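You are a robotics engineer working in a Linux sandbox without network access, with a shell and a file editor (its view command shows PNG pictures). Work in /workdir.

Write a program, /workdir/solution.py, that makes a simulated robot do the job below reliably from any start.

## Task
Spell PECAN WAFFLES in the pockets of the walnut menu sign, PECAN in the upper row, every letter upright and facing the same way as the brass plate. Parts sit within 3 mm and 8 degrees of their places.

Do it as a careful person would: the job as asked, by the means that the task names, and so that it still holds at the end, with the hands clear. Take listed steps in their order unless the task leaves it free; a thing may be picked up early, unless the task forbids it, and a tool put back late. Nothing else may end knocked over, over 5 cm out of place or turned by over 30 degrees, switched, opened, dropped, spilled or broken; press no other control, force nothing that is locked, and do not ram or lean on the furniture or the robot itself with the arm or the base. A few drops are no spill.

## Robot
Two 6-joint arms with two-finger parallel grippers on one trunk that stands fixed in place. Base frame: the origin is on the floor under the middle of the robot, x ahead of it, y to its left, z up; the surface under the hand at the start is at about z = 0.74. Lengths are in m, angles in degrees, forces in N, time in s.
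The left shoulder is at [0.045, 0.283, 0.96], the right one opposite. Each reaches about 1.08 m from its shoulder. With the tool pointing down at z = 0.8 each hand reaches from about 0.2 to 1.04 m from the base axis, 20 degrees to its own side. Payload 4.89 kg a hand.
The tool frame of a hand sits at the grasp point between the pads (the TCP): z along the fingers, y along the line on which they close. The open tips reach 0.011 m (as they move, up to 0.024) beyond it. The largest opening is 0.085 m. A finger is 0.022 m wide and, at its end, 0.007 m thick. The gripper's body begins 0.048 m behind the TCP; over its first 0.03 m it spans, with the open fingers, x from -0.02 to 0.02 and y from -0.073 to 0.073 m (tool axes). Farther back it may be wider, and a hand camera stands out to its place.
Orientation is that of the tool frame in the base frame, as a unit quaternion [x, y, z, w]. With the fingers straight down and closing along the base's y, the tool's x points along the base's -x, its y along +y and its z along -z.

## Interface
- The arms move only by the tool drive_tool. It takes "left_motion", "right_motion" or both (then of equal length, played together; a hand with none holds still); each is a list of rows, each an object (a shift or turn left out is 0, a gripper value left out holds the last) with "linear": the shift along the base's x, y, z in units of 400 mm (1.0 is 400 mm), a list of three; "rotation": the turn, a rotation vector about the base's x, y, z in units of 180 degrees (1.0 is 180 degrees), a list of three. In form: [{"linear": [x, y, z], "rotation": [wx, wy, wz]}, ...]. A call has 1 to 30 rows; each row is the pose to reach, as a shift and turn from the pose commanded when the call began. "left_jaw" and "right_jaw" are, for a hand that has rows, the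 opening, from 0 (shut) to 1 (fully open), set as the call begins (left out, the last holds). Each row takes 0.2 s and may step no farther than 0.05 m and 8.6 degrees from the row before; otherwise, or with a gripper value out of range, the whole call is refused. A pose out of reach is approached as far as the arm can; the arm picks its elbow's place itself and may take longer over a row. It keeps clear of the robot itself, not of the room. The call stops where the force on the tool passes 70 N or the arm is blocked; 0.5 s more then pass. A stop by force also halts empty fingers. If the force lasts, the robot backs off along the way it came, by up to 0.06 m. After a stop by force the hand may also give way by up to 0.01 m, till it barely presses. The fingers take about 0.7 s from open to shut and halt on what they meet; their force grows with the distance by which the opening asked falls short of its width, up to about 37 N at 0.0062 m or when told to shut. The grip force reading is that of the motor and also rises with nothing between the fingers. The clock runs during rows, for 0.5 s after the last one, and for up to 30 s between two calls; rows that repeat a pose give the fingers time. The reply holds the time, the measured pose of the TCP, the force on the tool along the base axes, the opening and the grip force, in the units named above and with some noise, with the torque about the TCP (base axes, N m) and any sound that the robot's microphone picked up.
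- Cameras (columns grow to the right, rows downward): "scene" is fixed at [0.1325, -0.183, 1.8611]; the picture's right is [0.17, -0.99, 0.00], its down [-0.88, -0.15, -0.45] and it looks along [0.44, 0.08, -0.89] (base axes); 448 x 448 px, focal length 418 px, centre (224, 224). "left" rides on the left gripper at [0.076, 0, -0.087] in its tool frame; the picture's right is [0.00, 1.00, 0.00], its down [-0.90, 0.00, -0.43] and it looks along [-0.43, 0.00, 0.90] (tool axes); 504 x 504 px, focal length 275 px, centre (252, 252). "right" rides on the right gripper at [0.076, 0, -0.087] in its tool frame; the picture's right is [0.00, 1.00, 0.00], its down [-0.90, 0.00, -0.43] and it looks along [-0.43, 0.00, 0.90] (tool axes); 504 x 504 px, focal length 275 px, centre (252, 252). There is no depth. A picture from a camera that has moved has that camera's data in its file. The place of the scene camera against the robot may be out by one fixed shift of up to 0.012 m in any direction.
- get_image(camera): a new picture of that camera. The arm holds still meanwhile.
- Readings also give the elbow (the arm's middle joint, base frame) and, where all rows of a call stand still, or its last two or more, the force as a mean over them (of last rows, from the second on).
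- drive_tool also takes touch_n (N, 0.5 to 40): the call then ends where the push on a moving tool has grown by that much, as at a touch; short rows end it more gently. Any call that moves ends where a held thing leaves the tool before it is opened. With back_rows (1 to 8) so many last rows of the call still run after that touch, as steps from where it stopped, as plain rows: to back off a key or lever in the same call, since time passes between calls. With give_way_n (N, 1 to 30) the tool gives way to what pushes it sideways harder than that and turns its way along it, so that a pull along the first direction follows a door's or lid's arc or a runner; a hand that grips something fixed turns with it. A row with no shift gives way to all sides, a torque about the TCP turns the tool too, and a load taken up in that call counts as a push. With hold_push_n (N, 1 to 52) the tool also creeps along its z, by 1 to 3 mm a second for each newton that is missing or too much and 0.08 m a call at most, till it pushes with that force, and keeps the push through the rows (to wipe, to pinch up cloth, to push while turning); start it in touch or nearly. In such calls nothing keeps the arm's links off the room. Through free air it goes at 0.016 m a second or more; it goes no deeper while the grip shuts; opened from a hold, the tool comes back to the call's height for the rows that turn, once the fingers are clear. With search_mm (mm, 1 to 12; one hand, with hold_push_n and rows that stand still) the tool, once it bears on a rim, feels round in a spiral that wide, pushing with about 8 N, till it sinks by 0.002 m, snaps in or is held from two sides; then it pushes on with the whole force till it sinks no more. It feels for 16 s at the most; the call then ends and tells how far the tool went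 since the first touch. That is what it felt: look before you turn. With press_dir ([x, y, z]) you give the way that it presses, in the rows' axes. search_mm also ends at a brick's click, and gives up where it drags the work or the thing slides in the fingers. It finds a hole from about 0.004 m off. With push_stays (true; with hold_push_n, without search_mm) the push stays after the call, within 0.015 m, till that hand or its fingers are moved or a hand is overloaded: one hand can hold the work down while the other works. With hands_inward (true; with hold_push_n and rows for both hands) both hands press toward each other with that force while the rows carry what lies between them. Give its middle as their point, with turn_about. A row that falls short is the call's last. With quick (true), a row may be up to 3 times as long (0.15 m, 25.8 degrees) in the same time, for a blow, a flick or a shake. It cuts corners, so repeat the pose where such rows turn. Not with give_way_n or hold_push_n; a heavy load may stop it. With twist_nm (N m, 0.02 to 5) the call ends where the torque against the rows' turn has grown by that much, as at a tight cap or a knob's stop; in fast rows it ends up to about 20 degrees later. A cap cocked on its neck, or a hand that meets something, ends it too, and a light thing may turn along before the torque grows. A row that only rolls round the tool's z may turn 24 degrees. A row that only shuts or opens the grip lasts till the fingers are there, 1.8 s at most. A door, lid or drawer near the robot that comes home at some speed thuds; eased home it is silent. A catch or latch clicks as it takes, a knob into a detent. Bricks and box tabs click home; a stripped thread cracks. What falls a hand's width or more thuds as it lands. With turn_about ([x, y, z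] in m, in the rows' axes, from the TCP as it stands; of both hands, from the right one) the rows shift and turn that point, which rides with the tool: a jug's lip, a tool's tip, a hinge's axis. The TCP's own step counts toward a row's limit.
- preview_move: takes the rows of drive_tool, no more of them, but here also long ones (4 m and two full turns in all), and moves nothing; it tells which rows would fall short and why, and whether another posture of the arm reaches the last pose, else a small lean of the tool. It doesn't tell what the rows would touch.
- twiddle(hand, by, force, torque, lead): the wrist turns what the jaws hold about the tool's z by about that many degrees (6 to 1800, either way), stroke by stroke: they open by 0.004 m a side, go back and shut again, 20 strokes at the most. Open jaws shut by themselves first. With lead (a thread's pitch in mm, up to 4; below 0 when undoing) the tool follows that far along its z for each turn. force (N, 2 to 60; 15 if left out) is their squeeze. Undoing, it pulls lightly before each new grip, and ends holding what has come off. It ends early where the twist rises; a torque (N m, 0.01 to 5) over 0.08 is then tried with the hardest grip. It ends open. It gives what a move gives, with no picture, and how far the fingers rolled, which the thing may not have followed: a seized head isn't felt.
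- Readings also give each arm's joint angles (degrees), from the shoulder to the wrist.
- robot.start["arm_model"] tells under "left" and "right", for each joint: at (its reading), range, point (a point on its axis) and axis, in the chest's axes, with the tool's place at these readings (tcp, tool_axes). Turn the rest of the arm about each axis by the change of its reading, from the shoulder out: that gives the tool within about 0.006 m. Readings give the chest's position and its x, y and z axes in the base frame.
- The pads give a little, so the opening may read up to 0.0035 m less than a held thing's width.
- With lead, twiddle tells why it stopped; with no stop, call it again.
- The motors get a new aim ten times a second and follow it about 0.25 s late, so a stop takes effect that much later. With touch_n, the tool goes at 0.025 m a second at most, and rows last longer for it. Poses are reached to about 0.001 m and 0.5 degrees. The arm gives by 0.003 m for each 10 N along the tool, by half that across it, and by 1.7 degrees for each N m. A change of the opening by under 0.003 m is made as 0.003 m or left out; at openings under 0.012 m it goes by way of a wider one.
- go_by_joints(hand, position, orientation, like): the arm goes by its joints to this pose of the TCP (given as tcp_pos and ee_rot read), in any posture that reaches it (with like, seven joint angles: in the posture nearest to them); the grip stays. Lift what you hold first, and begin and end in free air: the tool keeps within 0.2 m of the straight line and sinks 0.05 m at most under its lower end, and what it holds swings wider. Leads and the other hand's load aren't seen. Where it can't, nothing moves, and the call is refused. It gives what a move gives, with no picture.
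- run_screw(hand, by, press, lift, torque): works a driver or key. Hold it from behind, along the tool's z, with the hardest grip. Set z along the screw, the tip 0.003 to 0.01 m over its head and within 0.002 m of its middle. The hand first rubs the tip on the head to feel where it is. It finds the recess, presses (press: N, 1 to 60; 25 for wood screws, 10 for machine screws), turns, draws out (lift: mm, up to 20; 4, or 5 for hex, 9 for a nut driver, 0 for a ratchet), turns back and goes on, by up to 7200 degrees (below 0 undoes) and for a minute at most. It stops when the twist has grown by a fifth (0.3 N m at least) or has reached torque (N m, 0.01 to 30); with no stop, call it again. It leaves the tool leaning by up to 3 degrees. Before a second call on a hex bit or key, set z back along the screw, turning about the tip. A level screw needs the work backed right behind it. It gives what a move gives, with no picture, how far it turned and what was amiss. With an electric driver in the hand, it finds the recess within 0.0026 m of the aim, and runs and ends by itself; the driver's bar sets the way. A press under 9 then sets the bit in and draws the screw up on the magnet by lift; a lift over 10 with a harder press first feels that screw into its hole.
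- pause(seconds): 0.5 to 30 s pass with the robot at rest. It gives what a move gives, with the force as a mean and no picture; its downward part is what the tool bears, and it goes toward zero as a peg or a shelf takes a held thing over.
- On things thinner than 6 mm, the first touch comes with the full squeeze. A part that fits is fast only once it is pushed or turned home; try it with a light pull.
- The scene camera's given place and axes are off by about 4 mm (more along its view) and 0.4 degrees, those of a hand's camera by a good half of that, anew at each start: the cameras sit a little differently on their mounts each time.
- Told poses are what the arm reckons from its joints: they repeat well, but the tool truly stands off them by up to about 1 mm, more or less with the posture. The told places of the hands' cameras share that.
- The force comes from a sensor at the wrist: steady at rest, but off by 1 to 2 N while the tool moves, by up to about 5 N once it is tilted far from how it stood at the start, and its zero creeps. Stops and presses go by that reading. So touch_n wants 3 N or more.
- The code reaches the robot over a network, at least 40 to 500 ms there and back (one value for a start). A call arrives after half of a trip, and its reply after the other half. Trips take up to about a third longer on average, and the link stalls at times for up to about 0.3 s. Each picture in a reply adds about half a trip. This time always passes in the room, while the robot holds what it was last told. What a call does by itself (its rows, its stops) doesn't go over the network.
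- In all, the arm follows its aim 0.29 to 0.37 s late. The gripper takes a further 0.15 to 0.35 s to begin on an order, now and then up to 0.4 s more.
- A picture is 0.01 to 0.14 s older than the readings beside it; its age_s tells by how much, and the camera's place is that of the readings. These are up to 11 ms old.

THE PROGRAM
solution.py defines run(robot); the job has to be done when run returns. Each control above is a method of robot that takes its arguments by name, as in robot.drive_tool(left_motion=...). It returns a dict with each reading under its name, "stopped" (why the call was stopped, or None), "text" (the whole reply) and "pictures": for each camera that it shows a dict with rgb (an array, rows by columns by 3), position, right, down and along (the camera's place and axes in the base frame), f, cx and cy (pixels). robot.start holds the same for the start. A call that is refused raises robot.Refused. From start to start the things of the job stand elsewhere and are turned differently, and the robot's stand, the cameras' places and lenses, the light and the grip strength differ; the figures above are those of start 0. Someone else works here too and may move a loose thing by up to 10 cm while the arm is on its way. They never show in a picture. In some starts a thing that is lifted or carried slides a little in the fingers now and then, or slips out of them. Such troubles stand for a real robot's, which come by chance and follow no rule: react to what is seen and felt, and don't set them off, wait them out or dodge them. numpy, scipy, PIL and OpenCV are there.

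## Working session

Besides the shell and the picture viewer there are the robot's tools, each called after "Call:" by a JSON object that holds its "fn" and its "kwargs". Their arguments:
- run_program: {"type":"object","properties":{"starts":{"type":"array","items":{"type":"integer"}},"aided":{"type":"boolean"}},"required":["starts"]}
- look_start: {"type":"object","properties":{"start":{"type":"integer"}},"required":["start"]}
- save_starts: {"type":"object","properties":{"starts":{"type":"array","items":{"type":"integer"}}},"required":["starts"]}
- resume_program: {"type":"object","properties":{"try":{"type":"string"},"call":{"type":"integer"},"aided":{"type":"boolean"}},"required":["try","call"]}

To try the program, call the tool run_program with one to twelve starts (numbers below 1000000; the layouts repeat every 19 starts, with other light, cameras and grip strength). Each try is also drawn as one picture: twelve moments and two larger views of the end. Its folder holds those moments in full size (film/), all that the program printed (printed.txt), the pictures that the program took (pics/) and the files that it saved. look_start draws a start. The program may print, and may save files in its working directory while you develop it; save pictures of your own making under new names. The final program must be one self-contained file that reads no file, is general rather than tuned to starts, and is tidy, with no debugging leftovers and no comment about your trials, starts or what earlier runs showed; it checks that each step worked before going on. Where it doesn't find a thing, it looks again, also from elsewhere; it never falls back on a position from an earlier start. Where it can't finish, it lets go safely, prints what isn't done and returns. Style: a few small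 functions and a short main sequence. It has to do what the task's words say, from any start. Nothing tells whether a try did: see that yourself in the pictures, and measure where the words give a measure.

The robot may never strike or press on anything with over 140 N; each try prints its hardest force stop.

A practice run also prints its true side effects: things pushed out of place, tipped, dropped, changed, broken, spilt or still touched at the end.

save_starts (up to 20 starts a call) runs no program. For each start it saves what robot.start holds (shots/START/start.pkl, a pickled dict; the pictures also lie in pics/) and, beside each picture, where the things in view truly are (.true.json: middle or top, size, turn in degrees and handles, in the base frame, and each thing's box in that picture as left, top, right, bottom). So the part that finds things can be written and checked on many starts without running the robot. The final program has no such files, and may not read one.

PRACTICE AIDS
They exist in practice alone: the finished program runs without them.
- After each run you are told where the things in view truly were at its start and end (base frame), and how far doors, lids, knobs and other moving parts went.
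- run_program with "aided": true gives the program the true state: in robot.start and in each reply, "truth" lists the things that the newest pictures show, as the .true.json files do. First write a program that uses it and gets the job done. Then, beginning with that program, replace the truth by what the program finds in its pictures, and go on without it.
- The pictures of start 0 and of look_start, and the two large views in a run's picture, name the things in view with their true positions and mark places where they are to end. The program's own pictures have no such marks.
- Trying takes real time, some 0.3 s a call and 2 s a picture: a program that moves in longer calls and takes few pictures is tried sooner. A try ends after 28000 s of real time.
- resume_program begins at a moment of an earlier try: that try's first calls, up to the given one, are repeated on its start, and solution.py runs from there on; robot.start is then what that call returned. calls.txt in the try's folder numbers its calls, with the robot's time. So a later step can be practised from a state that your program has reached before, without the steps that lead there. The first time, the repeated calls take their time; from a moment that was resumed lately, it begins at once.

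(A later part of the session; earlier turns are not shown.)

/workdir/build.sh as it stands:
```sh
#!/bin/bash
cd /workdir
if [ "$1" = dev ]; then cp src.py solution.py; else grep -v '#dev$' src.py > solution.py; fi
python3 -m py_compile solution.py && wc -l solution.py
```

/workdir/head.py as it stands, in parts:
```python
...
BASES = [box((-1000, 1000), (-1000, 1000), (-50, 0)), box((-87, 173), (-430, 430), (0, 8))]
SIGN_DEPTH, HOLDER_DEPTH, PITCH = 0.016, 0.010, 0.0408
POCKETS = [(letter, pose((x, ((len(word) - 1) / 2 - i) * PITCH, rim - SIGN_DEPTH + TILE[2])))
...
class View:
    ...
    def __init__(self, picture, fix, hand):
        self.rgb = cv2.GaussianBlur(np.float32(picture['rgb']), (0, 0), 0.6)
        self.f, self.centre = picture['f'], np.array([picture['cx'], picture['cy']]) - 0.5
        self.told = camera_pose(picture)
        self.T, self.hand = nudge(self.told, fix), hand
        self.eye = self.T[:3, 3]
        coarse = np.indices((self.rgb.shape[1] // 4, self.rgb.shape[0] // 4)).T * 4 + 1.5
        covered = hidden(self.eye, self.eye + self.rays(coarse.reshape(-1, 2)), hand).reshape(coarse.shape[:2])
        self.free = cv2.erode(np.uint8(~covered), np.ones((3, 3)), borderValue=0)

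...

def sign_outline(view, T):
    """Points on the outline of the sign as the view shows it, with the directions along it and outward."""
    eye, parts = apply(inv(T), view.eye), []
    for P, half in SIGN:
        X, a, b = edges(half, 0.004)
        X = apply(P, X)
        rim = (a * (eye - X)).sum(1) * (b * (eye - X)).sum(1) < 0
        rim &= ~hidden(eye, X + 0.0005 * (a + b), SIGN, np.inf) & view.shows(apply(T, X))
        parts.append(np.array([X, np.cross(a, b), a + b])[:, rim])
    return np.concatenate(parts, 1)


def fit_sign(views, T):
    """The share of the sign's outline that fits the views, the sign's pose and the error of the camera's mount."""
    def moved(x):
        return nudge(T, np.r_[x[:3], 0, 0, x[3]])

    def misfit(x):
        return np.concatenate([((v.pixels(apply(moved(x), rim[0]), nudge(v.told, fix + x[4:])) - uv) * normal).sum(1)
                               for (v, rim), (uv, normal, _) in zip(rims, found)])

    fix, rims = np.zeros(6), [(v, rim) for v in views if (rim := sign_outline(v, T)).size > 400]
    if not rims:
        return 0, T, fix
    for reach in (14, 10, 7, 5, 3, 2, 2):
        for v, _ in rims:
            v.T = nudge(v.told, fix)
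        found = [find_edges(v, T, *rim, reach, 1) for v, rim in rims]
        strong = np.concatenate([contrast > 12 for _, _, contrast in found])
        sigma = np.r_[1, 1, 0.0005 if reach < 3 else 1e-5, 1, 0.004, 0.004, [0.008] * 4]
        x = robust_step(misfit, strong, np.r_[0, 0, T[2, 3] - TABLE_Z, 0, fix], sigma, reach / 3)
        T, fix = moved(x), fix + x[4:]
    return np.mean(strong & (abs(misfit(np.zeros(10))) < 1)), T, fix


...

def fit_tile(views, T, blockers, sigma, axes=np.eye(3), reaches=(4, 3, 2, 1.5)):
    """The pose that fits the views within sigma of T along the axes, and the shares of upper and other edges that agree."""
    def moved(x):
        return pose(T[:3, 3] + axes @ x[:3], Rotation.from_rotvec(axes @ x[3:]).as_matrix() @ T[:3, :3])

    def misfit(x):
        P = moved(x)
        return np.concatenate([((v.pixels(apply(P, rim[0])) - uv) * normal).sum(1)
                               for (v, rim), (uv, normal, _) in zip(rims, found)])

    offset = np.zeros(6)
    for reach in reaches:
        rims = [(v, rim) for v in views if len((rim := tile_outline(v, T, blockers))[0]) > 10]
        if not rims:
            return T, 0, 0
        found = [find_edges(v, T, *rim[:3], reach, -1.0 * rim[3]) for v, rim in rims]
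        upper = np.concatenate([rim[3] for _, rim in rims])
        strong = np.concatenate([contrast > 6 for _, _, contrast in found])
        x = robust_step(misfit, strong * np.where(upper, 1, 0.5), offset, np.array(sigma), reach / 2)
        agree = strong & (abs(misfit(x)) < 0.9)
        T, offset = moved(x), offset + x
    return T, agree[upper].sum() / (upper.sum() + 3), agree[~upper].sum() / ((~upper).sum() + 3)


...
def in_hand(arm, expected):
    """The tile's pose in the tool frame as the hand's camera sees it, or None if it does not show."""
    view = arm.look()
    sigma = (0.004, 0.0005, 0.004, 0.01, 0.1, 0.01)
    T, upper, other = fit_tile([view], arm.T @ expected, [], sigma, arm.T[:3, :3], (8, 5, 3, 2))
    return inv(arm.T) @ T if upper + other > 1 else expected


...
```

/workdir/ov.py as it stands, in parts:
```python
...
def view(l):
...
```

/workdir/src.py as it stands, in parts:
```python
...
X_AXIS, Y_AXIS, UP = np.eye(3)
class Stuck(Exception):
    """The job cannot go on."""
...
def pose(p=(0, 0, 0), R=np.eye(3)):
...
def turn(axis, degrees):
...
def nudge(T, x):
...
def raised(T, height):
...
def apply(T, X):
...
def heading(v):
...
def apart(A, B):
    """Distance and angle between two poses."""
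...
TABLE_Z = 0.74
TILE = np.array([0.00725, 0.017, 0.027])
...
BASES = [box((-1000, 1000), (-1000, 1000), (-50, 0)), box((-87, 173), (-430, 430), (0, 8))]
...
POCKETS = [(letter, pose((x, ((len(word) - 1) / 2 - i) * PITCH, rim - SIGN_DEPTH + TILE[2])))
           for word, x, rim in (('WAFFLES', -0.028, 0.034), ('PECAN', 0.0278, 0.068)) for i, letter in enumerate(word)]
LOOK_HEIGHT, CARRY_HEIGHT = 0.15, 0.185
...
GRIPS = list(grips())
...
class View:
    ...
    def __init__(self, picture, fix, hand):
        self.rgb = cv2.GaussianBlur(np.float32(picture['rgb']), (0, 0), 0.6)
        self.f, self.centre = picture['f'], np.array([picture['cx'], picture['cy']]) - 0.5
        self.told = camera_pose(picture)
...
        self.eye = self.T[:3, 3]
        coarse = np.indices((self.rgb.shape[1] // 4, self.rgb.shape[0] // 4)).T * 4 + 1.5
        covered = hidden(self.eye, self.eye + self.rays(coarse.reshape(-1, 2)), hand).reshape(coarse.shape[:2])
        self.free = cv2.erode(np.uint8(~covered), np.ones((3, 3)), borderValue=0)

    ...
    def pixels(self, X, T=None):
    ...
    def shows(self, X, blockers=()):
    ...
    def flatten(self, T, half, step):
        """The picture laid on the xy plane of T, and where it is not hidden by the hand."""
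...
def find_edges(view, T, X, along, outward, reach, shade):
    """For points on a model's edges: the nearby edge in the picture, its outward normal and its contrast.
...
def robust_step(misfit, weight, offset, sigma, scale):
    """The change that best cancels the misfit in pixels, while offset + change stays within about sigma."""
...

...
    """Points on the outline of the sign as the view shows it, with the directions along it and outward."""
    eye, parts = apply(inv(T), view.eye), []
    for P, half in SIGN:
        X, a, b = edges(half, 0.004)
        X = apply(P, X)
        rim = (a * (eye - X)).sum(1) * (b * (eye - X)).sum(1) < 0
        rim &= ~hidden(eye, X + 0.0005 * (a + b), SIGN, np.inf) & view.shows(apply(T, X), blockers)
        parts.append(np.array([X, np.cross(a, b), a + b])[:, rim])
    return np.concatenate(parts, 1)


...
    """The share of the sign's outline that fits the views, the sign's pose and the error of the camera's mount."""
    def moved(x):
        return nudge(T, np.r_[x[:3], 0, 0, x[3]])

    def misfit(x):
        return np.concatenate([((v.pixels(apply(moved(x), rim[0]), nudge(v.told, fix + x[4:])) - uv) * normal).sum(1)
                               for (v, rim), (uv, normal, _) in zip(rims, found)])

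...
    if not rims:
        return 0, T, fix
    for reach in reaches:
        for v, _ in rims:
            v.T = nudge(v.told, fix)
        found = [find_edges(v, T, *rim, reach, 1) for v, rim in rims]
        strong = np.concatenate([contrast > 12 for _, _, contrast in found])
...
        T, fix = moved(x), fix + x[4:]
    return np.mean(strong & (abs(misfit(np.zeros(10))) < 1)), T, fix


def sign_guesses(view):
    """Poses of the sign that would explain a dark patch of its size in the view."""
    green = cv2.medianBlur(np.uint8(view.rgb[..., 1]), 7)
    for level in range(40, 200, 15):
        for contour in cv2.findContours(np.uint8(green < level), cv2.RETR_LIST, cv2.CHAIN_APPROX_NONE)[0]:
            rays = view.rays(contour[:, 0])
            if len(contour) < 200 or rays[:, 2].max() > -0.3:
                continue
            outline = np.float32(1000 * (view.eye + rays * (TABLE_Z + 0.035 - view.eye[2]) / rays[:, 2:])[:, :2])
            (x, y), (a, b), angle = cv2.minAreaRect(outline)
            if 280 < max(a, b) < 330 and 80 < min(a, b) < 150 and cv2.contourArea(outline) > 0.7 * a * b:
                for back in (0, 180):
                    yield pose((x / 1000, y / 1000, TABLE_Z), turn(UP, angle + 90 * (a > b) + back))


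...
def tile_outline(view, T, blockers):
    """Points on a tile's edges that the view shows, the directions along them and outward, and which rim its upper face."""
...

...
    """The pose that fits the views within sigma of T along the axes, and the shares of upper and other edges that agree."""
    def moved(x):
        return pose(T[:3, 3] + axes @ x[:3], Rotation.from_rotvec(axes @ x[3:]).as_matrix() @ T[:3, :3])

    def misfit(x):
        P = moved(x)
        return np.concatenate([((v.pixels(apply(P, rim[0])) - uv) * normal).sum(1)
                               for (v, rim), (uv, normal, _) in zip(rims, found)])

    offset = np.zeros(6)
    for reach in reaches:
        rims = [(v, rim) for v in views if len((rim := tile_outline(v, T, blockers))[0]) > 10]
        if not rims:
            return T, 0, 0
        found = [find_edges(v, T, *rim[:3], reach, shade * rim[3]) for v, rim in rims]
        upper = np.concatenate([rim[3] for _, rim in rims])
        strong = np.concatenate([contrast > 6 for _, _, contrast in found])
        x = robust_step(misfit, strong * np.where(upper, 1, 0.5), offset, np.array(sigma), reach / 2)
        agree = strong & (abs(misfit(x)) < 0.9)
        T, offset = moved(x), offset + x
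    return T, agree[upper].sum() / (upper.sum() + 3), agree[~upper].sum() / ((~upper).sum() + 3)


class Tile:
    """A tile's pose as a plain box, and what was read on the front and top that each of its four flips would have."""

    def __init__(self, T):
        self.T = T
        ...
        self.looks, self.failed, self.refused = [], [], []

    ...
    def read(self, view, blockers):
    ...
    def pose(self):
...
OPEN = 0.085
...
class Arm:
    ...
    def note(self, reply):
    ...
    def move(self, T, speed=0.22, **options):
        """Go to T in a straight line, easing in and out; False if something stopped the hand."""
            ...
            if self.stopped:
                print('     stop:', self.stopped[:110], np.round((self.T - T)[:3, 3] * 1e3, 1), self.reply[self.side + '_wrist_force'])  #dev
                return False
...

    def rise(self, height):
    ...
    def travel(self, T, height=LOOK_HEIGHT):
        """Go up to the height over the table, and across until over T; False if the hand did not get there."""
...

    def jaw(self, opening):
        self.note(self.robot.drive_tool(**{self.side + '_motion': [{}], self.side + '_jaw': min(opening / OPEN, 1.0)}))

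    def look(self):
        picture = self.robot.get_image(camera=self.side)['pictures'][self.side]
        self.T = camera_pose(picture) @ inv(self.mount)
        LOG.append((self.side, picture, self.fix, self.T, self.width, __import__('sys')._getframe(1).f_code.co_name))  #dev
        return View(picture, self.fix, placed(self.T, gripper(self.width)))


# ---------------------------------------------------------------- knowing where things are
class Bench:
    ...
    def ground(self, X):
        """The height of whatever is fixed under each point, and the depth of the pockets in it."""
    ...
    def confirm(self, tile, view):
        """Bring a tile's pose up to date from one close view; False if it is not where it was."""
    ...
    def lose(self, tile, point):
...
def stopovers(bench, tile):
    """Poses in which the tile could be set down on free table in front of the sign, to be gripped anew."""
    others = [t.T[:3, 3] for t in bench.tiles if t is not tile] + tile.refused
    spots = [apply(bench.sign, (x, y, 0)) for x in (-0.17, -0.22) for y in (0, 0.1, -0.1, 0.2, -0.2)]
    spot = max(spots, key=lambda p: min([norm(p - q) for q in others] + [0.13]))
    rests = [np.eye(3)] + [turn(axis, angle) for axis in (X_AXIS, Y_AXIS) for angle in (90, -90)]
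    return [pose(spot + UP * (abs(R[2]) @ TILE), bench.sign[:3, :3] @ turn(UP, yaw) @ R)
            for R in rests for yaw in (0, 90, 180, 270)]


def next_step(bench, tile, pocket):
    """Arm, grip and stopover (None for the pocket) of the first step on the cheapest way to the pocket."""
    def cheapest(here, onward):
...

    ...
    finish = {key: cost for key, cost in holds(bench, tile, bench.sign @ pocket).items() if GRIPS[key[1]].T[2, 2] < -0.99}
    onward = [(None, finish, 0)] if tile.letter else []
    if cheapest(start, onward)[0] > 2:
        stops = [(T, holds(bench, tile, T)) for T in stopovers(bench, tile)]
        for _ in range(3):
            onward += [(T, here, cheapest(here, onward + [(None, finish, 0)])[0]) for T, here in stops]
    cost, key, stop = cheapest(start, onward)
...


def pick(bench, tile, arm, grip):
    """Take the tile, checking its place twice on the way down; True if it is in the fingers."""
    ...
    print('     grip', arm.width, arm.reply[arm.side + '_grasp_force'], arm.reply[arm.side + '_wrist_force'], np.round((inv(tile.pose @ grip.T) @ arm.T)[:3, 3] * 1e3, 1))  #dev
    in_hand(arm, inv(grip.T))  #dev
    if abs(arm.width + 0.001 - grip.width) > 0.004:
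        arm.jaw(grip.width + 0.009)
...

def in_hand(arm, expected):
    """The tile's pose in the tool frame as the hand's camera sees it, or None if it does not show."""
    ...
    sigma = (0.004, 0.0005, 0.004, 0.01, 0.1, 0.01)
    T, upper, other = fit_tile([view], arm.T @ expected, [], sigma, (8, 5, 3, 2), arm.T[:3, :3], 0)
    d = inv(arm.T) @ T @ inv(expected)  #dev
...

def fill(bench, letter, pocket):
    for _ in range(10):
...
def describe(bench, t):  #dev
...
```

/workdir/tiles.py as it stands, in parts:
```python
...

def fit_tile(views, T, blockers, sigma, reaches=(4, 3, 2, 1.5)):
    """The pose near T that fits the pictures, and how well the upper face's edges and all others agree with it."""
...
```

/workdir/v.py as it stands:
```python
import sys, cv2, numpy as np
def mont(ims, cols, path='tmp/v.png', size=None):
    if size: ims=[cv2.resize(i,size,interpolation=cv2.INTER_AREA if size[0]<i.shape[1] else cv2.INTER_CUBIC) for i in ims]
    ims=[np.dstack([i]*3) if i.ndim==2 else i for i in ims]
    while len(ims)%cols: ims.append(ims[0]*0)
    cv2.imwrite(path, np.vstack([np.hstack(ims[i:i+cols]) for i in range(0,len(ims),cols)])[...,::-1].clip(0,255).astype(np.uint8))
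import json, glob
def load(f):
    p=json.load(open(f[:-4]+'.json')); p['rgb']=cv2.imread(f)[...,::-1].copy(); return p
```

```bash
cd /workdir
python3 - <<'E'
import re
s=open('/workdir/src.py').read()
s=s.replace("SIGN_DEPTH, HOLDER_DEPTH, PITCH = 0.016, 0.010, 0.0408","SIGN_DEPTH, HOLDER_DEPTH, PITCH = 0.014, 0.010, 0.0408")
s=s.replace("def fit_tile(views, T, blockers, sigma, axes=np.eye(3), reaches=(4, 3, 2, 1.5)):","def fit_tile(views, T, blockers, sigma, reaches=(4, 3, 2, 1.5), axes=np.eye(3), shade=-1.0):")
s=s.replace("reach, -1.0 * rim[3])","reach, shade * rim[3])")
s=s.replace("sigma, arm.T[:3, :3], (8, 5, 3, 2))","sigma, (8, 5, 3, 2), arm.T[:3, :3], 0)")
s=s.replace("def sign_outline(view, T):","def sign_outline(view, T, blockers):")
s=s.replace("& view.shows(apply(T, X))\n        parts","& view.shows(apply(T, X), blockers)\n        parts")
s=s.replace("def fit_sign(views, T):","def fit_sign(views, T, blockers=(), sigma=(1, 1, 0.0005, 1, 0.004, 0.004, 0.008, 0.008, 0.008, 0.008), reaches=(14, 10, 7, 5, 3, 2, 2)):")
s=s.replace("fix, rims = np.zeros(6), [(v, rim) for v in views if (rim := sign_outline(v, T)).size > 400]","fix, rims = views[0].fix, [(v, rim) for v in views if (rim := sign_outline(v, T, blockers)).size > 400]")
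s=s.replace("    for reach in (14, 10, 7, 5, 3, 2, 2):\n        for v, _ in rims","    for reach in reaches:\n        for v, _ in rims")
s=s.replace("""        sigma = np.r_[1, 1, 0.0005 if reach < 3 else 1e-5, 1, 0.004, 0.004, [0.008] * 4]
        x = robust_step(misfit, strong, np.r_[0, 0, T[2, 3] - TABLE_Z, 0, fix], sigma, reach / 3)""","""        sg = np.array(sigma); sg[2] = sg[2] if reach < 3 else 1e-5
        x = robust_step(misfit, strong, np.r_[0, 0, (T[2, 3] - TABLE_Z)*(sigma[2]>1e-4), 0, fix-views[0].fix], sg, reach / 3)""")
s=s.replace("self.T, self.hand = nudge(self.told, fix), hand","self.T, self.fix, self.hand = nudge(self.told, fix), fix, hand")
open('/workdir/src.py','w').write(s)
E
cat > t22.py <<'E'
from ov import *
from scipy.spatial.transform import Rotation
np.set_printoptions(suppress=True)
d=pickle.load(open('runs/009_start1/log.pkl','rb'))
L=[l for l in d['log'] if l[5]=='in_hand']
g=S.GRIPS[2]; exp=inv(g.T)
for l in L:
    v=view(l); out=[]
    for sig in ((0.004, 0.0005, 0.004, 0.01, 0.1, 0.01),(0.0015, 0.0005, 0.0015, 0.005, 0.03, 0.005)):
        T,u,o=S.fit_tile([v], l[3]@exp, [], sig, (8,5,3,2), l[3][:3,:3], 0)
        H=inv(l[3])@T
        out.append('%.2f/%.2f %s %s bottom %s'%(u,o,np.round((H-exp)[:3,3]*1e3,1), Rotation.from_matrix((H@inv(exp))[:3,:3]).as_rotvec(degrees=True).round(1), np.round((S.apply(H,(0,0,-.027))-S.apply(exp,(0,0,-.027)))*1e3,1)))
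    sg=d['signs'][0]
    sh,T,fix=S.fit_sign([v],sg,[(l[3]@exp,S.TILE+.002)]+[(t,S.TILE+.002) for t in d['tiles']],[.003,.003,1e-6,.02]+[1e-6]*6,(6,3,2))
    print(*out, ' sign %.2f'%sh, np.round(((T-sg)@S.POCKETS[0][1])[:3,3]*1e3,2), round(S.heading(T[:3,0]),2))
E
python3 t22.py
```

```text
0.87/0.94 [-2.  -0.4  1.7] [-0.4 -1.   0.3] bottom [-2.4 -0.3  1.7] 0.57/0.94 [-1.7 -0.4  1.4] [-0.1 -1.   0. ] bottom [-2.1 -0.3  1.4]  sign 0.00 [0. 0. 0.] 0.83
0.87/0.74 [-2.4 -0.5  2.3] [-0.1 -1.   0.1] bottom [-2.8 -0.5  2.3] 0.78/0.72 [-0.9 -0.5  1.1] [-0.2 -0.   0.1] bottom [-0.9 -0.4  1.1]  sign 0.89 [-0.41  0.16  0.  ] 0.84
0.87/0.78 [-2.1 -0.5  2.1] [-0.2 -0.7  0.2] bottom [-2.5 -0.4  2.1] 0.83/0.74 [-0.9 -0.5  1.1] [-0.2  0.   0.1] bottom [-0.9 -0.4  1.1]  sign 0.90 [-0.49 -0.18  0.  ] 0.82
0.78/0.72 [-1.3 -0.5  1.2] [-0.3 -0.3  0.2] bottom [-1.4 -0.3  1.2] 0.61/0.80 [-0.7 -0.4  0.7] [-0.2 -0.   0.1] bottom [-0.7 -0.4  0.7]  sign 0.98 [-0.71 -0.19  0.  ] 1.02
0.78/0.82 [-1.2 -0.5  1.2] [-0.3 -0.2  0.2] bottom [-1.3 -0.3  1.2] 0.65/0.82 [-0.8 -0.4  0.8] [-0.2 -0.   0.1] bottom [-0.8 -0.4  0.8]  sign 0.93 [-0.38  0.15  0.  ] 0.86
0.78/0.72 [-1.4 -0.5  1.3] [-0.3 -0.4  0.2] bottom [-1.6 -0.4  1.3] 0.61/0.78 [-0.7 -0.4  0.7] [-0.1 -0.1  0.1] bottom [-0.7 -0.4  0.7]  sign 0.95 [-0.33  0.13  0.  ] 0.85
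0.83/0.72 [-1.7 -0.5  1.5] [-0.2 -0.7  0.2] bottom [-2.  -0.4  1.5] 0.65/0.76 [-0.7 -0.5  0.7] [-0.2 -0.1  0.1] bottom [-0.8 -0.4  0.7]  sign 0.92 [-0.41  0.11  0.  ] 0.85
```

```bash
cd /workdir && cat > t23.py <<'E'
from ov import *
d=pickle.load(open('runs/009_start1/log.pkl','rb'))
L=[l for l in d['log'] if l[5]=='in_hand']
sg=d['signs'][0]
ims=[]
for l in (L[1],L[3]):
    v=view(l); exp=inv(S.GRIPS[2].T)
    sh,T,fix=S.fit_sign([v],sg,[(l[3]@exp,S.TILE+.002)]+[(t,S.TILE+.002) for t in d['tiles']],[.003,.003,1e-6,.02]+[1e-6]*6,(6,3,2))
    # rectify on planes
    for z,x0 in ((0.031,-0.028),(0.065,0.0278)):
        im,_=v.flatten(T@S.pose((x0,0.07,z)),(0.03,0.09),0.0002)
        im=np.ascontiguousarray(np.clip(im*1.6,0,255))
        for _,P in S.POCKETS:
            c=(P[:2,3]-(x0,0.07)+(0.03,0.09))/0.0002-.5
            h=S.TILE[:2]/0.0002
            cv2.rectangle(im,tuple(np.int32(c-h)),tuple(np.int32(c+h)),(0,255,0),1)
        ims.append(im)
mont(ims,4)
E
python3 t23.py
```

```text
(no output)
```

View /workdir/tmp/v.png

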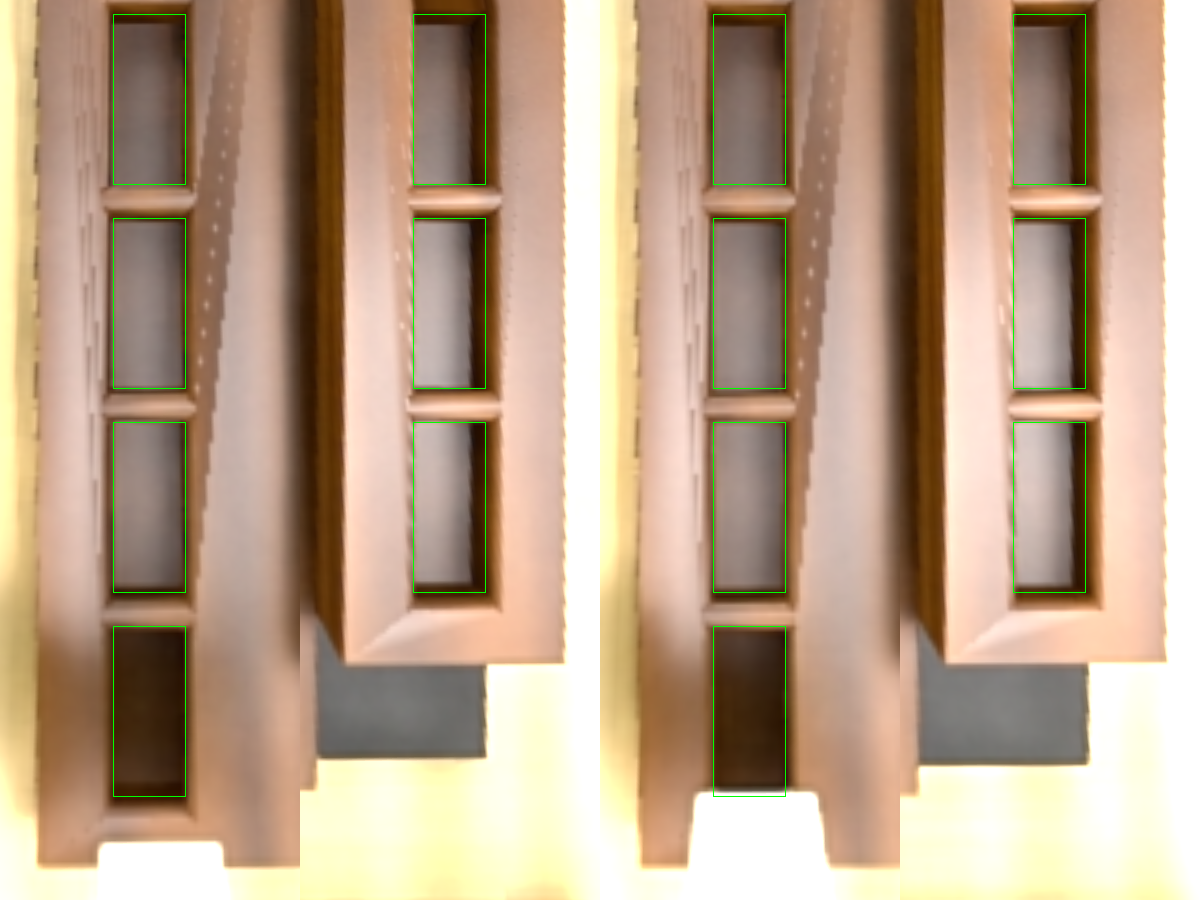

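```bash
cd /workdir && python3 - <<'E'
s=open('/workdir/src.py').read()
def sub(a,b,cnt=1):
    global s
    assert s.count(a)>=1, a
    s=s.replace(a,b)
def between(a,b,new):
    global s
    i=s.index(a); j=s.index(b,i)
    s=s[:i]+new+s[j:]
sub("('PECAN', 0.0278, 0.068)","('PECAN', 0.028, 0.068)")
between("def fit_sign(","def sign_guesses",'''def fit_sign(views, T, blockers=(), calibrating=True):
    """The share of the sign's outline that fits the views, the sign's pose and the error of the camera's mount."""
    def moved(x):
        return nudge(T, np.r_[x[:3], 0, 0, x[3]])

    def misfit(x):
        return np.concatenate([((v.pixels(apply(moved(x), rim[0]), nudge(v.T, x[4:])) - uv) * normal).sum(1)
                               for (v, rim), (uv, normal, _) in zip(rims, found)])

    fix, rims = np.zeros(6), [(v, rim) for v in views if (rim := sign_outline(v, T, blockers)).size > 250]
    if not rims:
        return 0, T, fix
    for reach in (14, 10, 7, 5, 3, 2, 2) if calibrating else (6, 3, 2):
        for v, _ in rims:
            v.T = nudge(v.told, fix) if calibrating else v.T
        found = [find_edges(v, T, *rim, reach, 1) for v, rim in rims]
        strong = np.concatenate([contrast > 12 for _, _, contrast in found])
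        sigma, offset = np.r_[0.002, 0.002, 1e-6, 0.02, [1e-6] * 6], np.zeros(10)
        if calibrating:
            sigma = np.r_[1, 1, 0.0005 if reach < 3 else 1e-5, 1, 0.004, 0.004, [0.008] * 4]
            offset = np.r_[0, 0, T[2, 3] - TABLE_Z, 0, fix]
        x = robust_step(misfit, strong, offset, sigma, reach / 3)
        T, fix = moved(x), fix + x[4:]
    return np.mean(strong & (abs(misfit(np.zeros(10))) < 1)), T, fix


''')
sub("self.T, self.fix, self.hand = nudge(self.told, fix), fix, hand","self.T, self.hand = nudge(self.told, fix), hand")
sub("def fit_tile(views, T, blockers, sigma, reaches=(4, 3, 2, 1.5), axes=np.eye(3), shade=-1.0):","def fit_tile(views, T, blockers, sigma, reaches=(4, 3, 2, 1.5)):")
sub('''"""The pose that fits the views within sigma of T along the axes, and''','''"""The pose that fits the views within about sigma of T, and''')
sub("return pose(T[:3, 3] + axes @ x[:3], Rotation.from_rotvec(axes @ x[3:]).as_matrix() @ T[:3, :3])","return pose(T[:3, 3] + x[:3], Rotation.from_rotvec(x[3:]).as_matrix() @ T[:3, :3])")
sub("reach, shade * rim[3])","reach, -1.0 * rim[3])")
sub("class Tile:",'''def fit_held(view, tool, held):
    """A held tile's pose in the tool frame, from the edges that run from finger to finger, and the share that agree."""
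    def moved(x):
        return pose((x[0], 0, x[1]), turn(Y_AXIS, np.degrees(x[2]))) @ held

    def misfit(x):
        return ((view.pixels(apply(tool @ moved(x), X)) - uv) * normal).sum(1)

    offset = np.zeros(3)
    for reach in (8, 5, 3, 2):
        X, along, outward, _ = tile_outline(view, tool @ held, [])
        X, along, outward = (part[abs(along @ held[1, :3]) > 0.9] for part in (X, along, outward))
        if len(X) < 5:
            return held, 0
        uv, normal, contrast = find_edges(view, tool @ held, X, along, outward, reach, 0)
        x = robust_step(misfit, (contrast > 6) * 50 / len(X), offset, np.array([0.001, 0.001, 0.03]), reach / 2)
        share = np.mean((contrast > 6) & (abs(misfit(x)) < 1))
        held, offset = moved(x), offset + x
    return held, share


class Tile:''')
sub("""    def jaw(self, opening):
        self.note(self.robot.drive_tool(**{self.side + '_motion': [{}], self.side + '_jaw': min(opening / OPEN, 1.0)}))
""",'''    def jaw(self, opening):
        self.note(self.robot.drive_tool(**{self.side + '_motion': [{}], self.side + '_jaw': min(opening / OPEN, 1.0)}))

    def holds(self, width):
        return abs(self.width + 0.001 - width) < 0.004

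    def feel_in(self):
        """Feel round for the opening that the held tile bears beside, and push it in."""
        self.note(self.robot.drive_tool(**{self.side + '_motion': [{}] * 3}, hold_push_n=9, search_mm=4))
''')
sub("    in_hand(arm, inv(grip.T))  #dev\n","")
sub("if abs(arm.width + 0.001 - grip.width) > 0.004:","if not arm.holds(grip.width):")
between("def in_hand(","def fill(",'''def aim(bench, tile, arm, held, target):
    """From over the target: the tile's pose in the fingers, and the sign's pose as this hand finds it."""
    view = arm.look()
    seen, share = fit_held(view, arm.T, held)
    print('     in hand %.2f' % share, np.round((seen - held)[:3, 3] * 1e3, 1), round(apart(seen, held)[1], 1), end='')  #dev
    held = seen if share > 0.7 else held
    tiles = [arm.T @ held] + [t.T for t in bench.tiles if t is not tile]
    share, sign, _ = fit_sign([view], arm.sign, [(T, TILE + 0.003) for T in tiles], calibrating=False)
    print('  sign %.2f' % share, np.round(((sign - arm.sign) @ target)[:2, 3] * 1e3, 1))  #dev
    return held, sign if share > 0.7 else arm.sign


def set_down(bench, tile, arm, grip, target):
    """Lower the held tile by feel to the target in the sign's frame; True if it was let go there."""
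    held = inv(grip.T)
    (_,), (depth,) = bench.ground((arm.sign @ target)[None, :3, 3])
    for _ in range(3):
        if not arm.travel(arm.sign @ target @ inv(held), CARRY_HEIGHT) or not arm.holds(grip.width):
            return False
        held, sign = aim(bench, tile, arm, held, target)
        tool = sign @ target @ inv(held)
        if arm.move(raised(tool, depth + 0.05)) and arm.move(raised(tool, depth + 0.004), 0.03, touch_n=5):
            arm.move(raised(tool, -0.004), 0.012, touch_n=6)
        print('     down', np.round((arm.T - tool)[:3, 3] * 1e3, 1), arm.reply[arm.side + '_wrist_force'], arm.width)  #dev
        for _ in range(3):
            if 0.005 < arm.T[2, 3] - tool[2, 3] < depth + 0.004 and arm.holds(grip.width):
                arm.feel_in()
                print('     felt', np.round((arm.T - tool)[:3, 3] * 1e3, 1), (arm.stopped or '')[31:70])  #dev
        if arm.holds(grip.width) and arm.T[2, 3] - tool[2, 3] <= 0.005:
            arm.jaw(grip.width + 0.009)
            return True
    return False


def shift_tile(bench, tile, pocket):
    """Bring the tile one step nearer to the pocket, and see where it ends."""
    step = next_step(bench, tile, pocket)
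    if step is None:
        print('  no step')  #dev
        return bench.lose(tile, tile.T[:3, 3])
    arm, i, target = step
    print('  step', describe(bench, tile), arm.side, 'grip', i, round(GRIPS[i].width, 3), 'lean', round(np.degrees(np.arccos(-min(1, max(-1, (tile.pose @ GRIPS[i].T)[2, 2]))))), 'pocket' if target is pocket else 'stop up %.0f' % target[2, 2], 't', arm.reply['clock'])  #dev
    if not pick(bench, tile, arm, GRIPS[i]):
        tile.failed.append((arm, i))
        return
    while not set_down(bench, tile, arm, GRIPS[i], target):
        arm.jaw(0)
        if not arm.holds(GRIPS[i].width):
            print('  LOST', arm.T[:3, 3].round(3), arm.width)  #dev
            return bench.lose(tile, arm.T[:3, 3])
        tile.refused.append((bench.sign @ target)[:3, 3])
        spare = [T for T in stopovers(bench, tile) if (arm, i) in holds(bench, tile, bench.sign @ T)]
        if not spare or len(tile.refused) > 6:
            raise Stuck('a tile would not go down')
        target = spare[0]
    tile.T, tile.looks, tile.failed = arm.sign @ target @ inv(tile.pose) @ tile.T, [], []
    arm.rise(LOOK_HEIGHT)
    if not bench.confirm(tile, arm.look()):
        bench.lose(tile, tile.T[:3, 3])


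''')
sub('''    spots = [apply(bench.sign, (x, y, 0)) for x in (-0.17, -0.22) for y in (0, 0.1, -0.1, 0.2, -0.2)]
    spot = max(spots, key=lambda p: min([norm(p - q) for q in others] + [0.13]))
''','''    spots = [(x, y, 0) for x in (-0.17, -0.22) for y in (0, 0.1, -0.1, 0.2, -0.2)]
    spot = max(spots, key=lambda p: min([norm(apply(bench.sign, p) - q) for q in others] + [0.13]))
''')
sub('''    return [pose(spot + UP * (abs(R[2]) @ TILE), bench.sign[:3, :3] @ turn(UP, yaw) @ R)
            for R in rests for yaw in (0, 90, 180, 270)]''','''    return [pose(spot + UP * (abs(R[2]) @ TILE), turn(UP, yaw) @ R) for R in rests for yaw in (0, 90, 180, 270)]''')
sub('"""Poses in which the tile could be set down on free table in front of the sign, to be gripped anew."""','"""Poses in the sign\'s frame in which the tile could be set down on free table, to be gripped anew."""')
sub('"""Arm, grip and stopover (None for the pocket) of','"""Arm, grip and target of')
sub("onward = [(None, finish, 0)] if tile.letter else []","onward = [(pocket, finish, 0)] if tile.letter else []")
sub("stops = [(T, holds(bench, tile, T)) for T","stops = [(T, holds(bench, tile, bench.sign @ T)) for T")
sub("onward + [(None, finish, 0)]","onward + [(pocket, finish, 0)]")
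sub("print('     stop:', self.stopped[:110]","print('     stop:', self.stopped[25:70]")
open('/workdir/src.py','w').write(s)
E
./build.sh dev
cat > t22.py <<'E'
from ov import *
from scipy.spatial.transform import Rotation
np.set_printoptions(suppress=True)
d=pickle.load(open('runs/009_start1/log.pkl','rb'))
L=[l for l in d['log'] if l[5]=='in_hand']
g=S.GRIPS[2]; exp=inv(g.T)
for l in L[1:4]:
    v=view(l); out=[]
    for dx,dz,p in ((0,0,0),(2,0,0),(0,4,0),(0,-4,0),(0,0,4),(-2,2,-3)):
        H,sh=S.fit_held(v,l[3],S.pose((dx/1e3,0,dz/1e3),S.turn(S.Y_AXIS,p))@exp)
        print((dx,dz,p),'%.2f %s %s bottom %s'%(sh,np.round((H-exp)[:3,3]*1e3,1), Rotation.from_matrix((H@inv(exp))[:3,:3]).as_rotvec(degrees=True).round(1), np.round((S.apply(H,(0,0,-.027))-S.apply(exp,(0,0,-.027)))*1e3,1)))
E
python3 t22.py
```

```text
888 solution.py
(0, 0, 0) 1.00 [-0.5  0.   0.6] [0. 0. 0.] bottom [-0.5  0.   0.6]
(2, 0, 0) 1.00 [-0.4  0.   0.4] [ 0. -0.  0.] bottom [-0.4  0.   0.4]
(0, 4, 0) 1.00 [-0.9  0.   1.2] [0.  0.1 0. ] bottom [-0.8  0.   1.2]
(0, -4, 0) 0.71 [ 1.5  0.  -3.4] [ 0. -1.  0.] bottom [ 1.1  0.  -3.4]
(0, 0, 4) 1.00 [-0.5  0.   0.7] [0.  0.1 0. ] bottom [-0.5  0.   0.7]
(-2, 2, -3) 1.00 [-0.8  0.   1.1] [0.  0.1 0. ] bottom [-0.8  0.   1.1]
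(0, 0, 0) 1.00 [-0.4  0.   0.3] [ 0. -0.  0.] bottom [-0.4  0.   0.3]
(2, 0, 0) 1.00 [-0.3  0.   0.2] [ 0.  -0.1  0. ] bottom [-0.3  0.   0.2]
(0, 4, 0) 1.00 [-0.7  0.   0.9] [0.  0.1 0. ] bottom [-0.7  0.   0.9]
(0, -4, 0) 0.93 [-0.1  0.  -0.1] [ 0.  -0.1  0. ] bottom [-0.1  0.  -0.1]
(0, 0, 4) 1.00 [-0.4  0.   0.4] [0. 0. 0.] bottom [-0.4  0.   0.4]
(-2, 2, -3) 1.00 [-0.6  0.   0.7] [0. 0. 0.] bottom [-0.6  0.   0.7]
(0, 0, 0) 0.93 [-0.3  0.   0.2] [ 0. -0.  0.] bottom [-0.3  0.   0.2]
(2, 0, 0) 0.93 [-0.2  0.  -0. ] [ 0.  -0.1  0. ] bottom [-0.2  0.  -0. ]
(0, 4, 0) 0.93 [-0.7  0.   0.9] [0.  0.1 0. ] bottom [-0.6  0.   0.9]
(0, -4, 0) 0.79 [ 2.3  0.  -5. ] [ 0.  -1.3  0. ] bottom [ 1.7  0.  -5. ]
(0, 0, 4) 0.93 [-0.3  0.   0.2] [0. 0. 0.] bottom [-0.3  0.   0.2]
(-2, 2, -3) 0.93 [-0.6  0.   0.7] [0.  0.1 0. ] bottom [-0.6  0.   0.7]
```

Call:
{"fn": "run_program", "kwargs": {"starts": [1]}}

```text
start 1: the program ran to its end; ended at 3345 s after 1203 calls; force stops 0; side effects: none; picture: runs/012_start1/film.png
truly, at the start (base frame, m): letter a tile middle [0.7, 0.445, 0.747], turned 165.0 degrees; letter a tile middle [0.767, 0.407, 0.767], turned -4.0 degrees; letter c tile middle [0.657, 0.301, 0.775], turned 94.0 degrees; letter e tile middle [0.758, 0.353, 0.809], turned -89.0 degrees; letter e tile middle [0.759, 0.297, 0.809], turned -89.0 degrees; letter f tile middle [0.76, 0.241, 0.809], turned -89.0 degrees; letter f tile middle [0.761, 0.185, 0.809], turned -89.0 degrees; letter l tile middle [0.697, -0.258, 0.781], turned -89.0 degrees; letter n tile middle [0.63, -0.292, 0.775], turned 110.0 degrees; letter p tile middle [0.59, -0.39, 0.757], turned -27.0 degrees; letter s tile middle [0.77, -0.312, 0.809], turned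 -89.0 degrees; letter w tile middle [0.772, -0.424, 0.809], turned -89.0 degrees; letter r tile middle [0.769, -0.256, 0.809], turned -89.0 degrees; walnut menu sign middle [0.706, -0.037, 0.778], turned -89.0 degrees; letter b tile middle [0.688, 0.24, 0.781], turned -89.0 degrees; sign board middle [0.749, -0.036, 0.744], turned -89.0 degrees
truly, at the end (base frame, m): letter a tile middle [0.7, 0.445, 0.747], turned 165.0 degrees; letter a tile middle [0.677, 0.045, 0.787], turned -89.0 degrees; letter c tile middle [0.734, -0.035, 0.821], turned -89.0 degrees; letter e tile middle [0.733, 0.006, 0.821], turned -89.0 degrees; letter e tile middle [0.679, -0.118, 0.787], turned -90.0 degrees; letter f tile middle [0.678, -0.036, 0.787], turned -89.0 degrees; letter f tile middle [0.678, 0.005, 0.787], turned -89.0 degrees; letter l tile middle [0.678, -0.077, 0.787], turned -89.0 degrees; letter n tile middle [0.63, -0.292, 0.775], turned 110.0 degrees; letter p tile middle [0.59, -0.39, 0.757], turned -27.0 degrees; letter s tile middle [0.68, -0.159, 0.787], turned -89.0 degrees; letter w tile middle [0.675, 0.086, 0.787], turned -88.0 degrees; letter o tile middle [0.699, -0.37, 0.781], turned -89.0 degrees; letter t tile middle [0.771, -0.368, 0.809], turned -89.0 degrees; letter b tile middle [0.688, 0.24, 0.781], turned -89.0 degrees; right letter holder middle [0.735, -0.341, 0.77], turned -89.0 degrees
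-122,47) R(60,-222,69) P<(-123,-352,17) N(-80,-255,35)
  step N(-80,-255,35) right grip 2 0.014 lean 0 pocket t 2993.1
     confirm 0.90/0.76 [-0.5 -0.5] 0.5
     confirm 0.51/0.80 [-0.2 -0.3] 1.8
scan E(-29,-81,47) O(-12,-334,41) L(-28,-41,47) T(59,-334,69) S(-28,-122,47) R(60,-222,69) P<(-123,-352,17) N(-80,-255,35)
  step N(-80,-255,35) right grip 2 0.014 lean 0 pocket t 3030.5
     confirm 0.82/0.82 [-0.4 -0.2] 0.2
     confirm 0.49/0.80 [ 1.  -0.2] 2.5
scan E(-29,-81,47) O(-12,-334,41) L(-28,-41,47) T(59,-334,69) S(-28,-122,47) R(60,-222,69) P<(-123,-352,17) N(-80,-255,35)
  step N(-80,-255,35) right grip 2 0.014 lean 0 pocket t 3068.4
     confirm 0.92/0.90 [-0.4 -0.5] 0.1
     confirm 0.51/0.84 [0.9 0. ] 2.6
scan E(-29,-81,47) O(-12,-334,41) L(-28,-41,47) T(59,-334,69) S(-28,-122,47) R(60,-222,69) P<(-123,-352,17) N(-80,-255,35)
  step N(-80,-255,35) right grip 2 0.014 lean 0 pocket t 3105.8
     confirm 0.77/0.84 [-0.3 -0.4] 0.9
     confirm 0.49/0.86 [ 0.4 -0.4] 1.2
scan E(-29,-81,47) O(-12,-334,41) L(-28,-41,47) T(59,-334,69) S(-28,-122,47) R(60,-222,69) P<(-123,-352,17) N(-80,-255,35)
  step N(-80,-255,35) right grip 2 0.014 lean 0 pocket t 3143.9
     confirm 0.92/0.92 [-0.2 -0.3] 0.2
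     confirm 0.46/0.64 [ 0.8 -0.2] 1.9
scan E(-29,-81,47) O(-12,-334,41) L(-28,-41,47) T(59,-334,69) S(-28,-122,47) R(60,-222,69) P<(-123,-352,17) N(-80,-255,35)
  step N(-80,-255,35) right grip 2 0.014 lean 0 pocket t 3182.9
     confirm 0.92/0.80 [-0.3 -0.5] 0.7
     confirm 0.44/0.74 [0.9 0.3] 2.0
scan E(-29,-81,47) O(-12,-334,41) L(-28,-41,47) T(59,-334,69) S(-28,-122,47) R(60,-222,69) P<(-123,-352,17) N(-80,-255,35)
  step N(-80,-255,35) right grip 2 0.014 lean 0 pocket t 3221.4
     confirm 0.92/0.94 [-0.2 -0.6] 0.2
     confirm 0.49/0.74 [ 0.9 -0. ] 2.0
scan E(-29,-81,47) O(-12,-334,41) L(-28,-41,47) T(59,-334,69) S(-28,-122,47) R(60,-222,69) P<(-123,-352,17) N(-80,-255,35)
  step N(-80,-255,35) right grip 2 0.014 lean 0 pocket t 3258.8
     confirm 0.92/0.84 [-0.1 -0.5] 0.3
     confirm 0.49/0.90 [0.7 0. ] 2.5
scan E(-29,-81,47) O(-12,-334,41) L(-28,-41,47) T(59,-334,69) S(-28,-122,47) R(60,-222,69) P<(-123,-352,17) N(-80,-255,35) e(-43,-102,64,tilt5)
  step N(-80,-255,35) right grip 2 0.014 lean 0 pocket t 3297.4
     confirm 0.90/0.88 [-0.2 -0.6] 0.1
     confirm 0.46/0.82 [0.6 0.1] 2.6
     gone e(-43,-102,64,tilt5)
scan E(-29,-81,47) O(-12,-334,41) L(-28,-41,47) T(59,-334,69) S(-28,-122,47) R(60,-222,69) P<(-123,-352,17) N(-80,-255,35)
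Not done: P A N
```

```bash
cd /workdir && cut -c1-150 runs/012_start1/printed.txt | awk 'NR<=112' | grep -v '^scan.*zzz'
```

```text
cal right 0.98 [ 0.7066 -0.0362  0.7405] 0.85 [ 0.8 -0.8 -0.3]
cal left 0.98 [ 0.7063 -0.0355  0.7404] 0.93 [-1.5 -0.4  0.1]
scan a_(2,482,7) B(-14,276,41) C(-45,337,35) A(68,443,27) F(58,276,69) E(58,333,69) E(58,389,69) F(58,220,69)
scan p<(-122,-352,17) O(-12,-334,41) L(-12,-222,41) T(59,-334,69) N(-81,-254,35) W(60,-390,69) S(60,-278,69) R(60,-222,69)
  step W(60,-390,69) right grip 2 0.014 lean 0 pocket t 138.1
     confirm 0.92/0.90 [-0.5  0.5] 0.8
     confirm 0.79/0.93 [0.3 0.4] 0.1
     grip 0.0147 41.7 [-0.1, -0.2, 0.2] [ 0.7 -0.1 -0.1]
     in hand 1.00 [-0.9  0.   0.8] 0.5  sign 0.94 [-0.5 -0.3]
     stop: and): the force on the tool changed by as muc [ 0.1  0.6 14.4] [0.2, 0.0, 0.7]
     down [ 0.1  0.6 10.4] [0.2, 0.0, 0.7] 0.0147
     felt [-0.8  1.9 -1. ] it sank and bears again, or is held fro
     confirm 0.92/0.92 [-0.9  0.3] 0.7
  step A(68,443,27) left grip 24 0.034 lean 0 stop up 1 t 116.2
     confirm 0.92/0.88 [-0.3  0.8] 0.7
     confirm 0.92/0.46 [ 0.1 -0.5] 0.1
     grip 0.0339 42.2 [0.0, 0.5, 0.3] [-0.   0.4 -0.2]
     in hand 0.95 [-1.4  0.   1.2] 0.2  sign 1.00 [0.3 0.2]
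     stop: nd): the force on the tool changed by as much [ 0.7 -0.3  3.1] [-0.4, 0.5, 1.3]
     down [ 0.7 -0.3 -0.9] [-0.4, 0.5, 1.3] 0.0339
     confirm 0.85/0.95 [0.5 1.7] 0.3
  step A(-169,2,27) right grip 2 0.014 lean 0 pocket t 210.3
     confirm 0.92/0.84 [ 0.9 -0.7] 0.5
     confirm 0.69/0.88 [ 0.1 -0.1] 0.4
     grip 0.0147 42.3 [-0.3, 0.1, 0.7] [-0.3 -0.4  0.2]
     in hand 1.00 [-0.7  0.   0.4] 0.4  sign 0.97 [-0.3 -0.1]
     stop: and): the force on the tool changed by as muc [-0.1  0.3 14.2] [-0.6, 0.1, -0.5]
     down [-0.1  0.3 10.2] [-0.6, 0.1, -0.5] 0.0147
     felt [ 0.   0.4 -1. ] it sank and bears again, or is held fro
     confirm 0.92/0.92 [-0.1 -0.2] 0.3
  step F(58,220,69) left grip 0 0.014 lean 0 pocket t 264.0
     confirm 0.82/0.85 [ 0.1 -0.3] 0.6
     confirm 0.72/0.85 [0.2 0. ] 0.2
     grip 0.0154 41.9 [0.1, 1.0, 0.2] [-0.3  0.2 -0.3]
     in hand 0.87 [-0.9  0.   0.4] 0.0  sign 0.86 [-0.3 -0.6]
     stop: and): the force on the tool changed by as muc [ 0.1 -0.4  3.6] [-0.1, 0.5, 1.4]
     down [ 0.1 -0.4 -0.4] [-0.1, 0.5, 1.4] 0.0147
     confirm 0.92/0.82 [0.2 0.2] 0.1
  step F(58,276,69) left grip 0 0.014 lean 0 pocket t 354.6
     confirm 0.82/0.90 [-0.1  0.1] 0.0
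     confirm 0.59/0.85 [-0.1 -0.1] 0.4
     grip 0.0147 41.8 [-0.3, 0.8, 0.4] [-0.2 -0.2 -0.6]
     in hand 0.87 [-1.4  0.   0.9] 0.4  sign 0.81 [-0.1 -0.5]
     stop: and): the force on the tool changed by as muc [ 0.  -0.5  3.6] [-0.2, 1.2, 0.8]
     down [ 0.  -0.5 -0.4] [-0.2, 1.2, 0.8] 0.0147
     confirm 0.92/0.81 [ 0.  -0.1] 0.0
  step L(-12,-222,41) right grip 2 0.014 lean 0 pocket t 316.2
     confirm 0.92/0.59 [-0.3  0.4] 0.3
     confirm 0.64/0.83 [ 0.3 -0.1] 0.0
     grip 0.0154 41.7 [-0.6, 0.0, 0.0] [ 0.3  0.6 -0.1]
     in hand 0.93 [-0.3  0.  -0.4] 0.2  sign 0.99 [0.  0.3]
     stop: and): the force on the tool changed by as muc [-0.1 -0.1 15.6] [-0.3, 0.0, 0.2]
     down [-0.1 -0.1 11.6] [-0.3, 0.0, 0.2] 0.0154
     felt [-0.9 -0.   0.4] it sank and bears again, or is held fro
     confirm 0.92/0.92 [-0.5  0.1] 0.4
  step E(58,333,69) left grip 0 0.014 lean 0 pocket t 400.6
     confirm 0.92/0.90 [ 0.1 -0.1] 0.2
     confirm 0.62/0.90 [ 0.  -0.2] 0.3
     grip 0.0147 42.5 [-0.4, 0.0, 0.9] [ 0.5 -0.6  0.1]
     in hand 0.93 [-1.   0.  -0.6] 0.8  sign 0.73 [0.1 0.4]
     stop: nd): the force on the tool changed by as much [-0.2 -1.5 15.2] [0.7, 0.5, -0.7]
     down [-0.2 -1.5 11.2] [0.7, 0.5, -0.7] 0.0147
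     felt [-0.3 -1.4  0.6] t sank and bears again, or is held from
     confirm 0.92/0.84 [-0.7  0.2] 0.7
  step S(60,-278,69) right grip 2 0.014 lean 0 pocket t 448.4
     confirm 0.92/0.71 [-0.1  0.6] 0.0
     confirm 0.92/0.90 [-0.1  0.2] 0.3
     grip 0.0147 41.8 [-0.4, 0.1, -0.3] [-0.5 -0.1  0.2]
     in hand 0.87 [0.2 0.  0.3] 0.4  sign 1.00 [-0.3  1.2]
     stop: hand): the force on the tool changed by as mu [0.  0.2 3.4] [-0.5, -0.3, 0.6]
     down [ 0.   0.2 -0.6] [-0.5, -0.3, 0.6] 0.0147
     confirm 0.92/0.92 [-0.   0.9] 0.1
     confirm 0.00/0.81 [ 1.8 -2.2] 1.1
scan O(-12,-334,41) T(59,-334,69) N(-81,-254,35) S(-28,-122,47) R(60,-222,69) p<(-122,-352,17)
  examined p<(-122,-352,17)
     confirm 0.95/0.93 [-1.   0.6] 0.1
  examined p<(-123,-352,17)
     confirm 0.00/0.79 [ 2.7 -2.9] 0.1
scan O(-12,-334,41) T(59,-334,69) N(-81,-254,35) S(-28,-122,47) R(60,-222,69) p<(-122,-353,17)
  examined p<(-123,-352,17)
     confirm 0.91/0.93 [-1.   0.5] 0.2
  examined p<(-123,-352,17)
     confirm 0.00/0.81 [ 3.1 -2.6] 0.3
scan O(-12,-334,41) T(59,-334,69) N(-81,-254,35) S(-28,-122,47) R(60,-222,69) p<(-122,-353,17)
  examined p<(-123,-352,17)
     confirm 0.95/0.91 [-1.   0.7] 0.0
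  examined p<(-123,-352,17)
     confirm 0.00/0.79 [ 2.7 -2.7] 0.5
scan O(-12,-334,41) T(59,-334,69) N(-81,-254,35) S(-28,-122,47) R(60,-222,69) p<(-122,-353,17)
  examined p<(-123,-352,17)
     confirm 0.95/0.93 [-1.1  0.7] 0.2
  examined p<(-123,-352,17)
     confirm 0.00/0.79 [ 2.9 -3. ] 0.1
scan O(-12,-334,41) T(59,-334,69) N(-81,-254,35) S(-28,-122,47) R(60,-222,69) p<(-122,-352,17)
  examined p<(-123,-352,17)
     confirm 0.95/0.93 [-1.   0.8] 0.2
  examined p<(-123,-352,17)
     confirm 0.00/0.85 [ 2.9 -3.1] 0.3
scan O(-12,-334,41) T(59,-334,69) N(-81,-254,35) S(-28,-122,47) R(60,-222,69) p<(-122,-353,17)
  examined p<(-123,-352,17)
     confirm 0.95/0.93 [-1.2  1. ] 0.3
  examined p<(-123,-352,17)
     confirm 0.00/0.79 [ 2.8 -3. ] 0.0
scan O(-12,-334,41) T(59,-334,69) N(-81,-254,35) S(-28,-122,47) R(60,-222,69) p<(-122,-352,17)
  examined p<(-123,-352,17)
     confirm 0.95/0.91 [-1.1  0.7] 0.3
  examined p<(-123,-352,17)
     confirm 0.00/0.83 [ 3.  -2.8] 0.3
scan O(-12,-334,41) T(59,-334,69) N(-81,-254,35) S(-28,-122,47) R(60,-222,69) p<(-122,-353,17)
  examined p<(-123,-352,17)
     confirm 0.95/0.91 [-0.9  0.5] 0.1
  examined p<(-123,-352,17)
```

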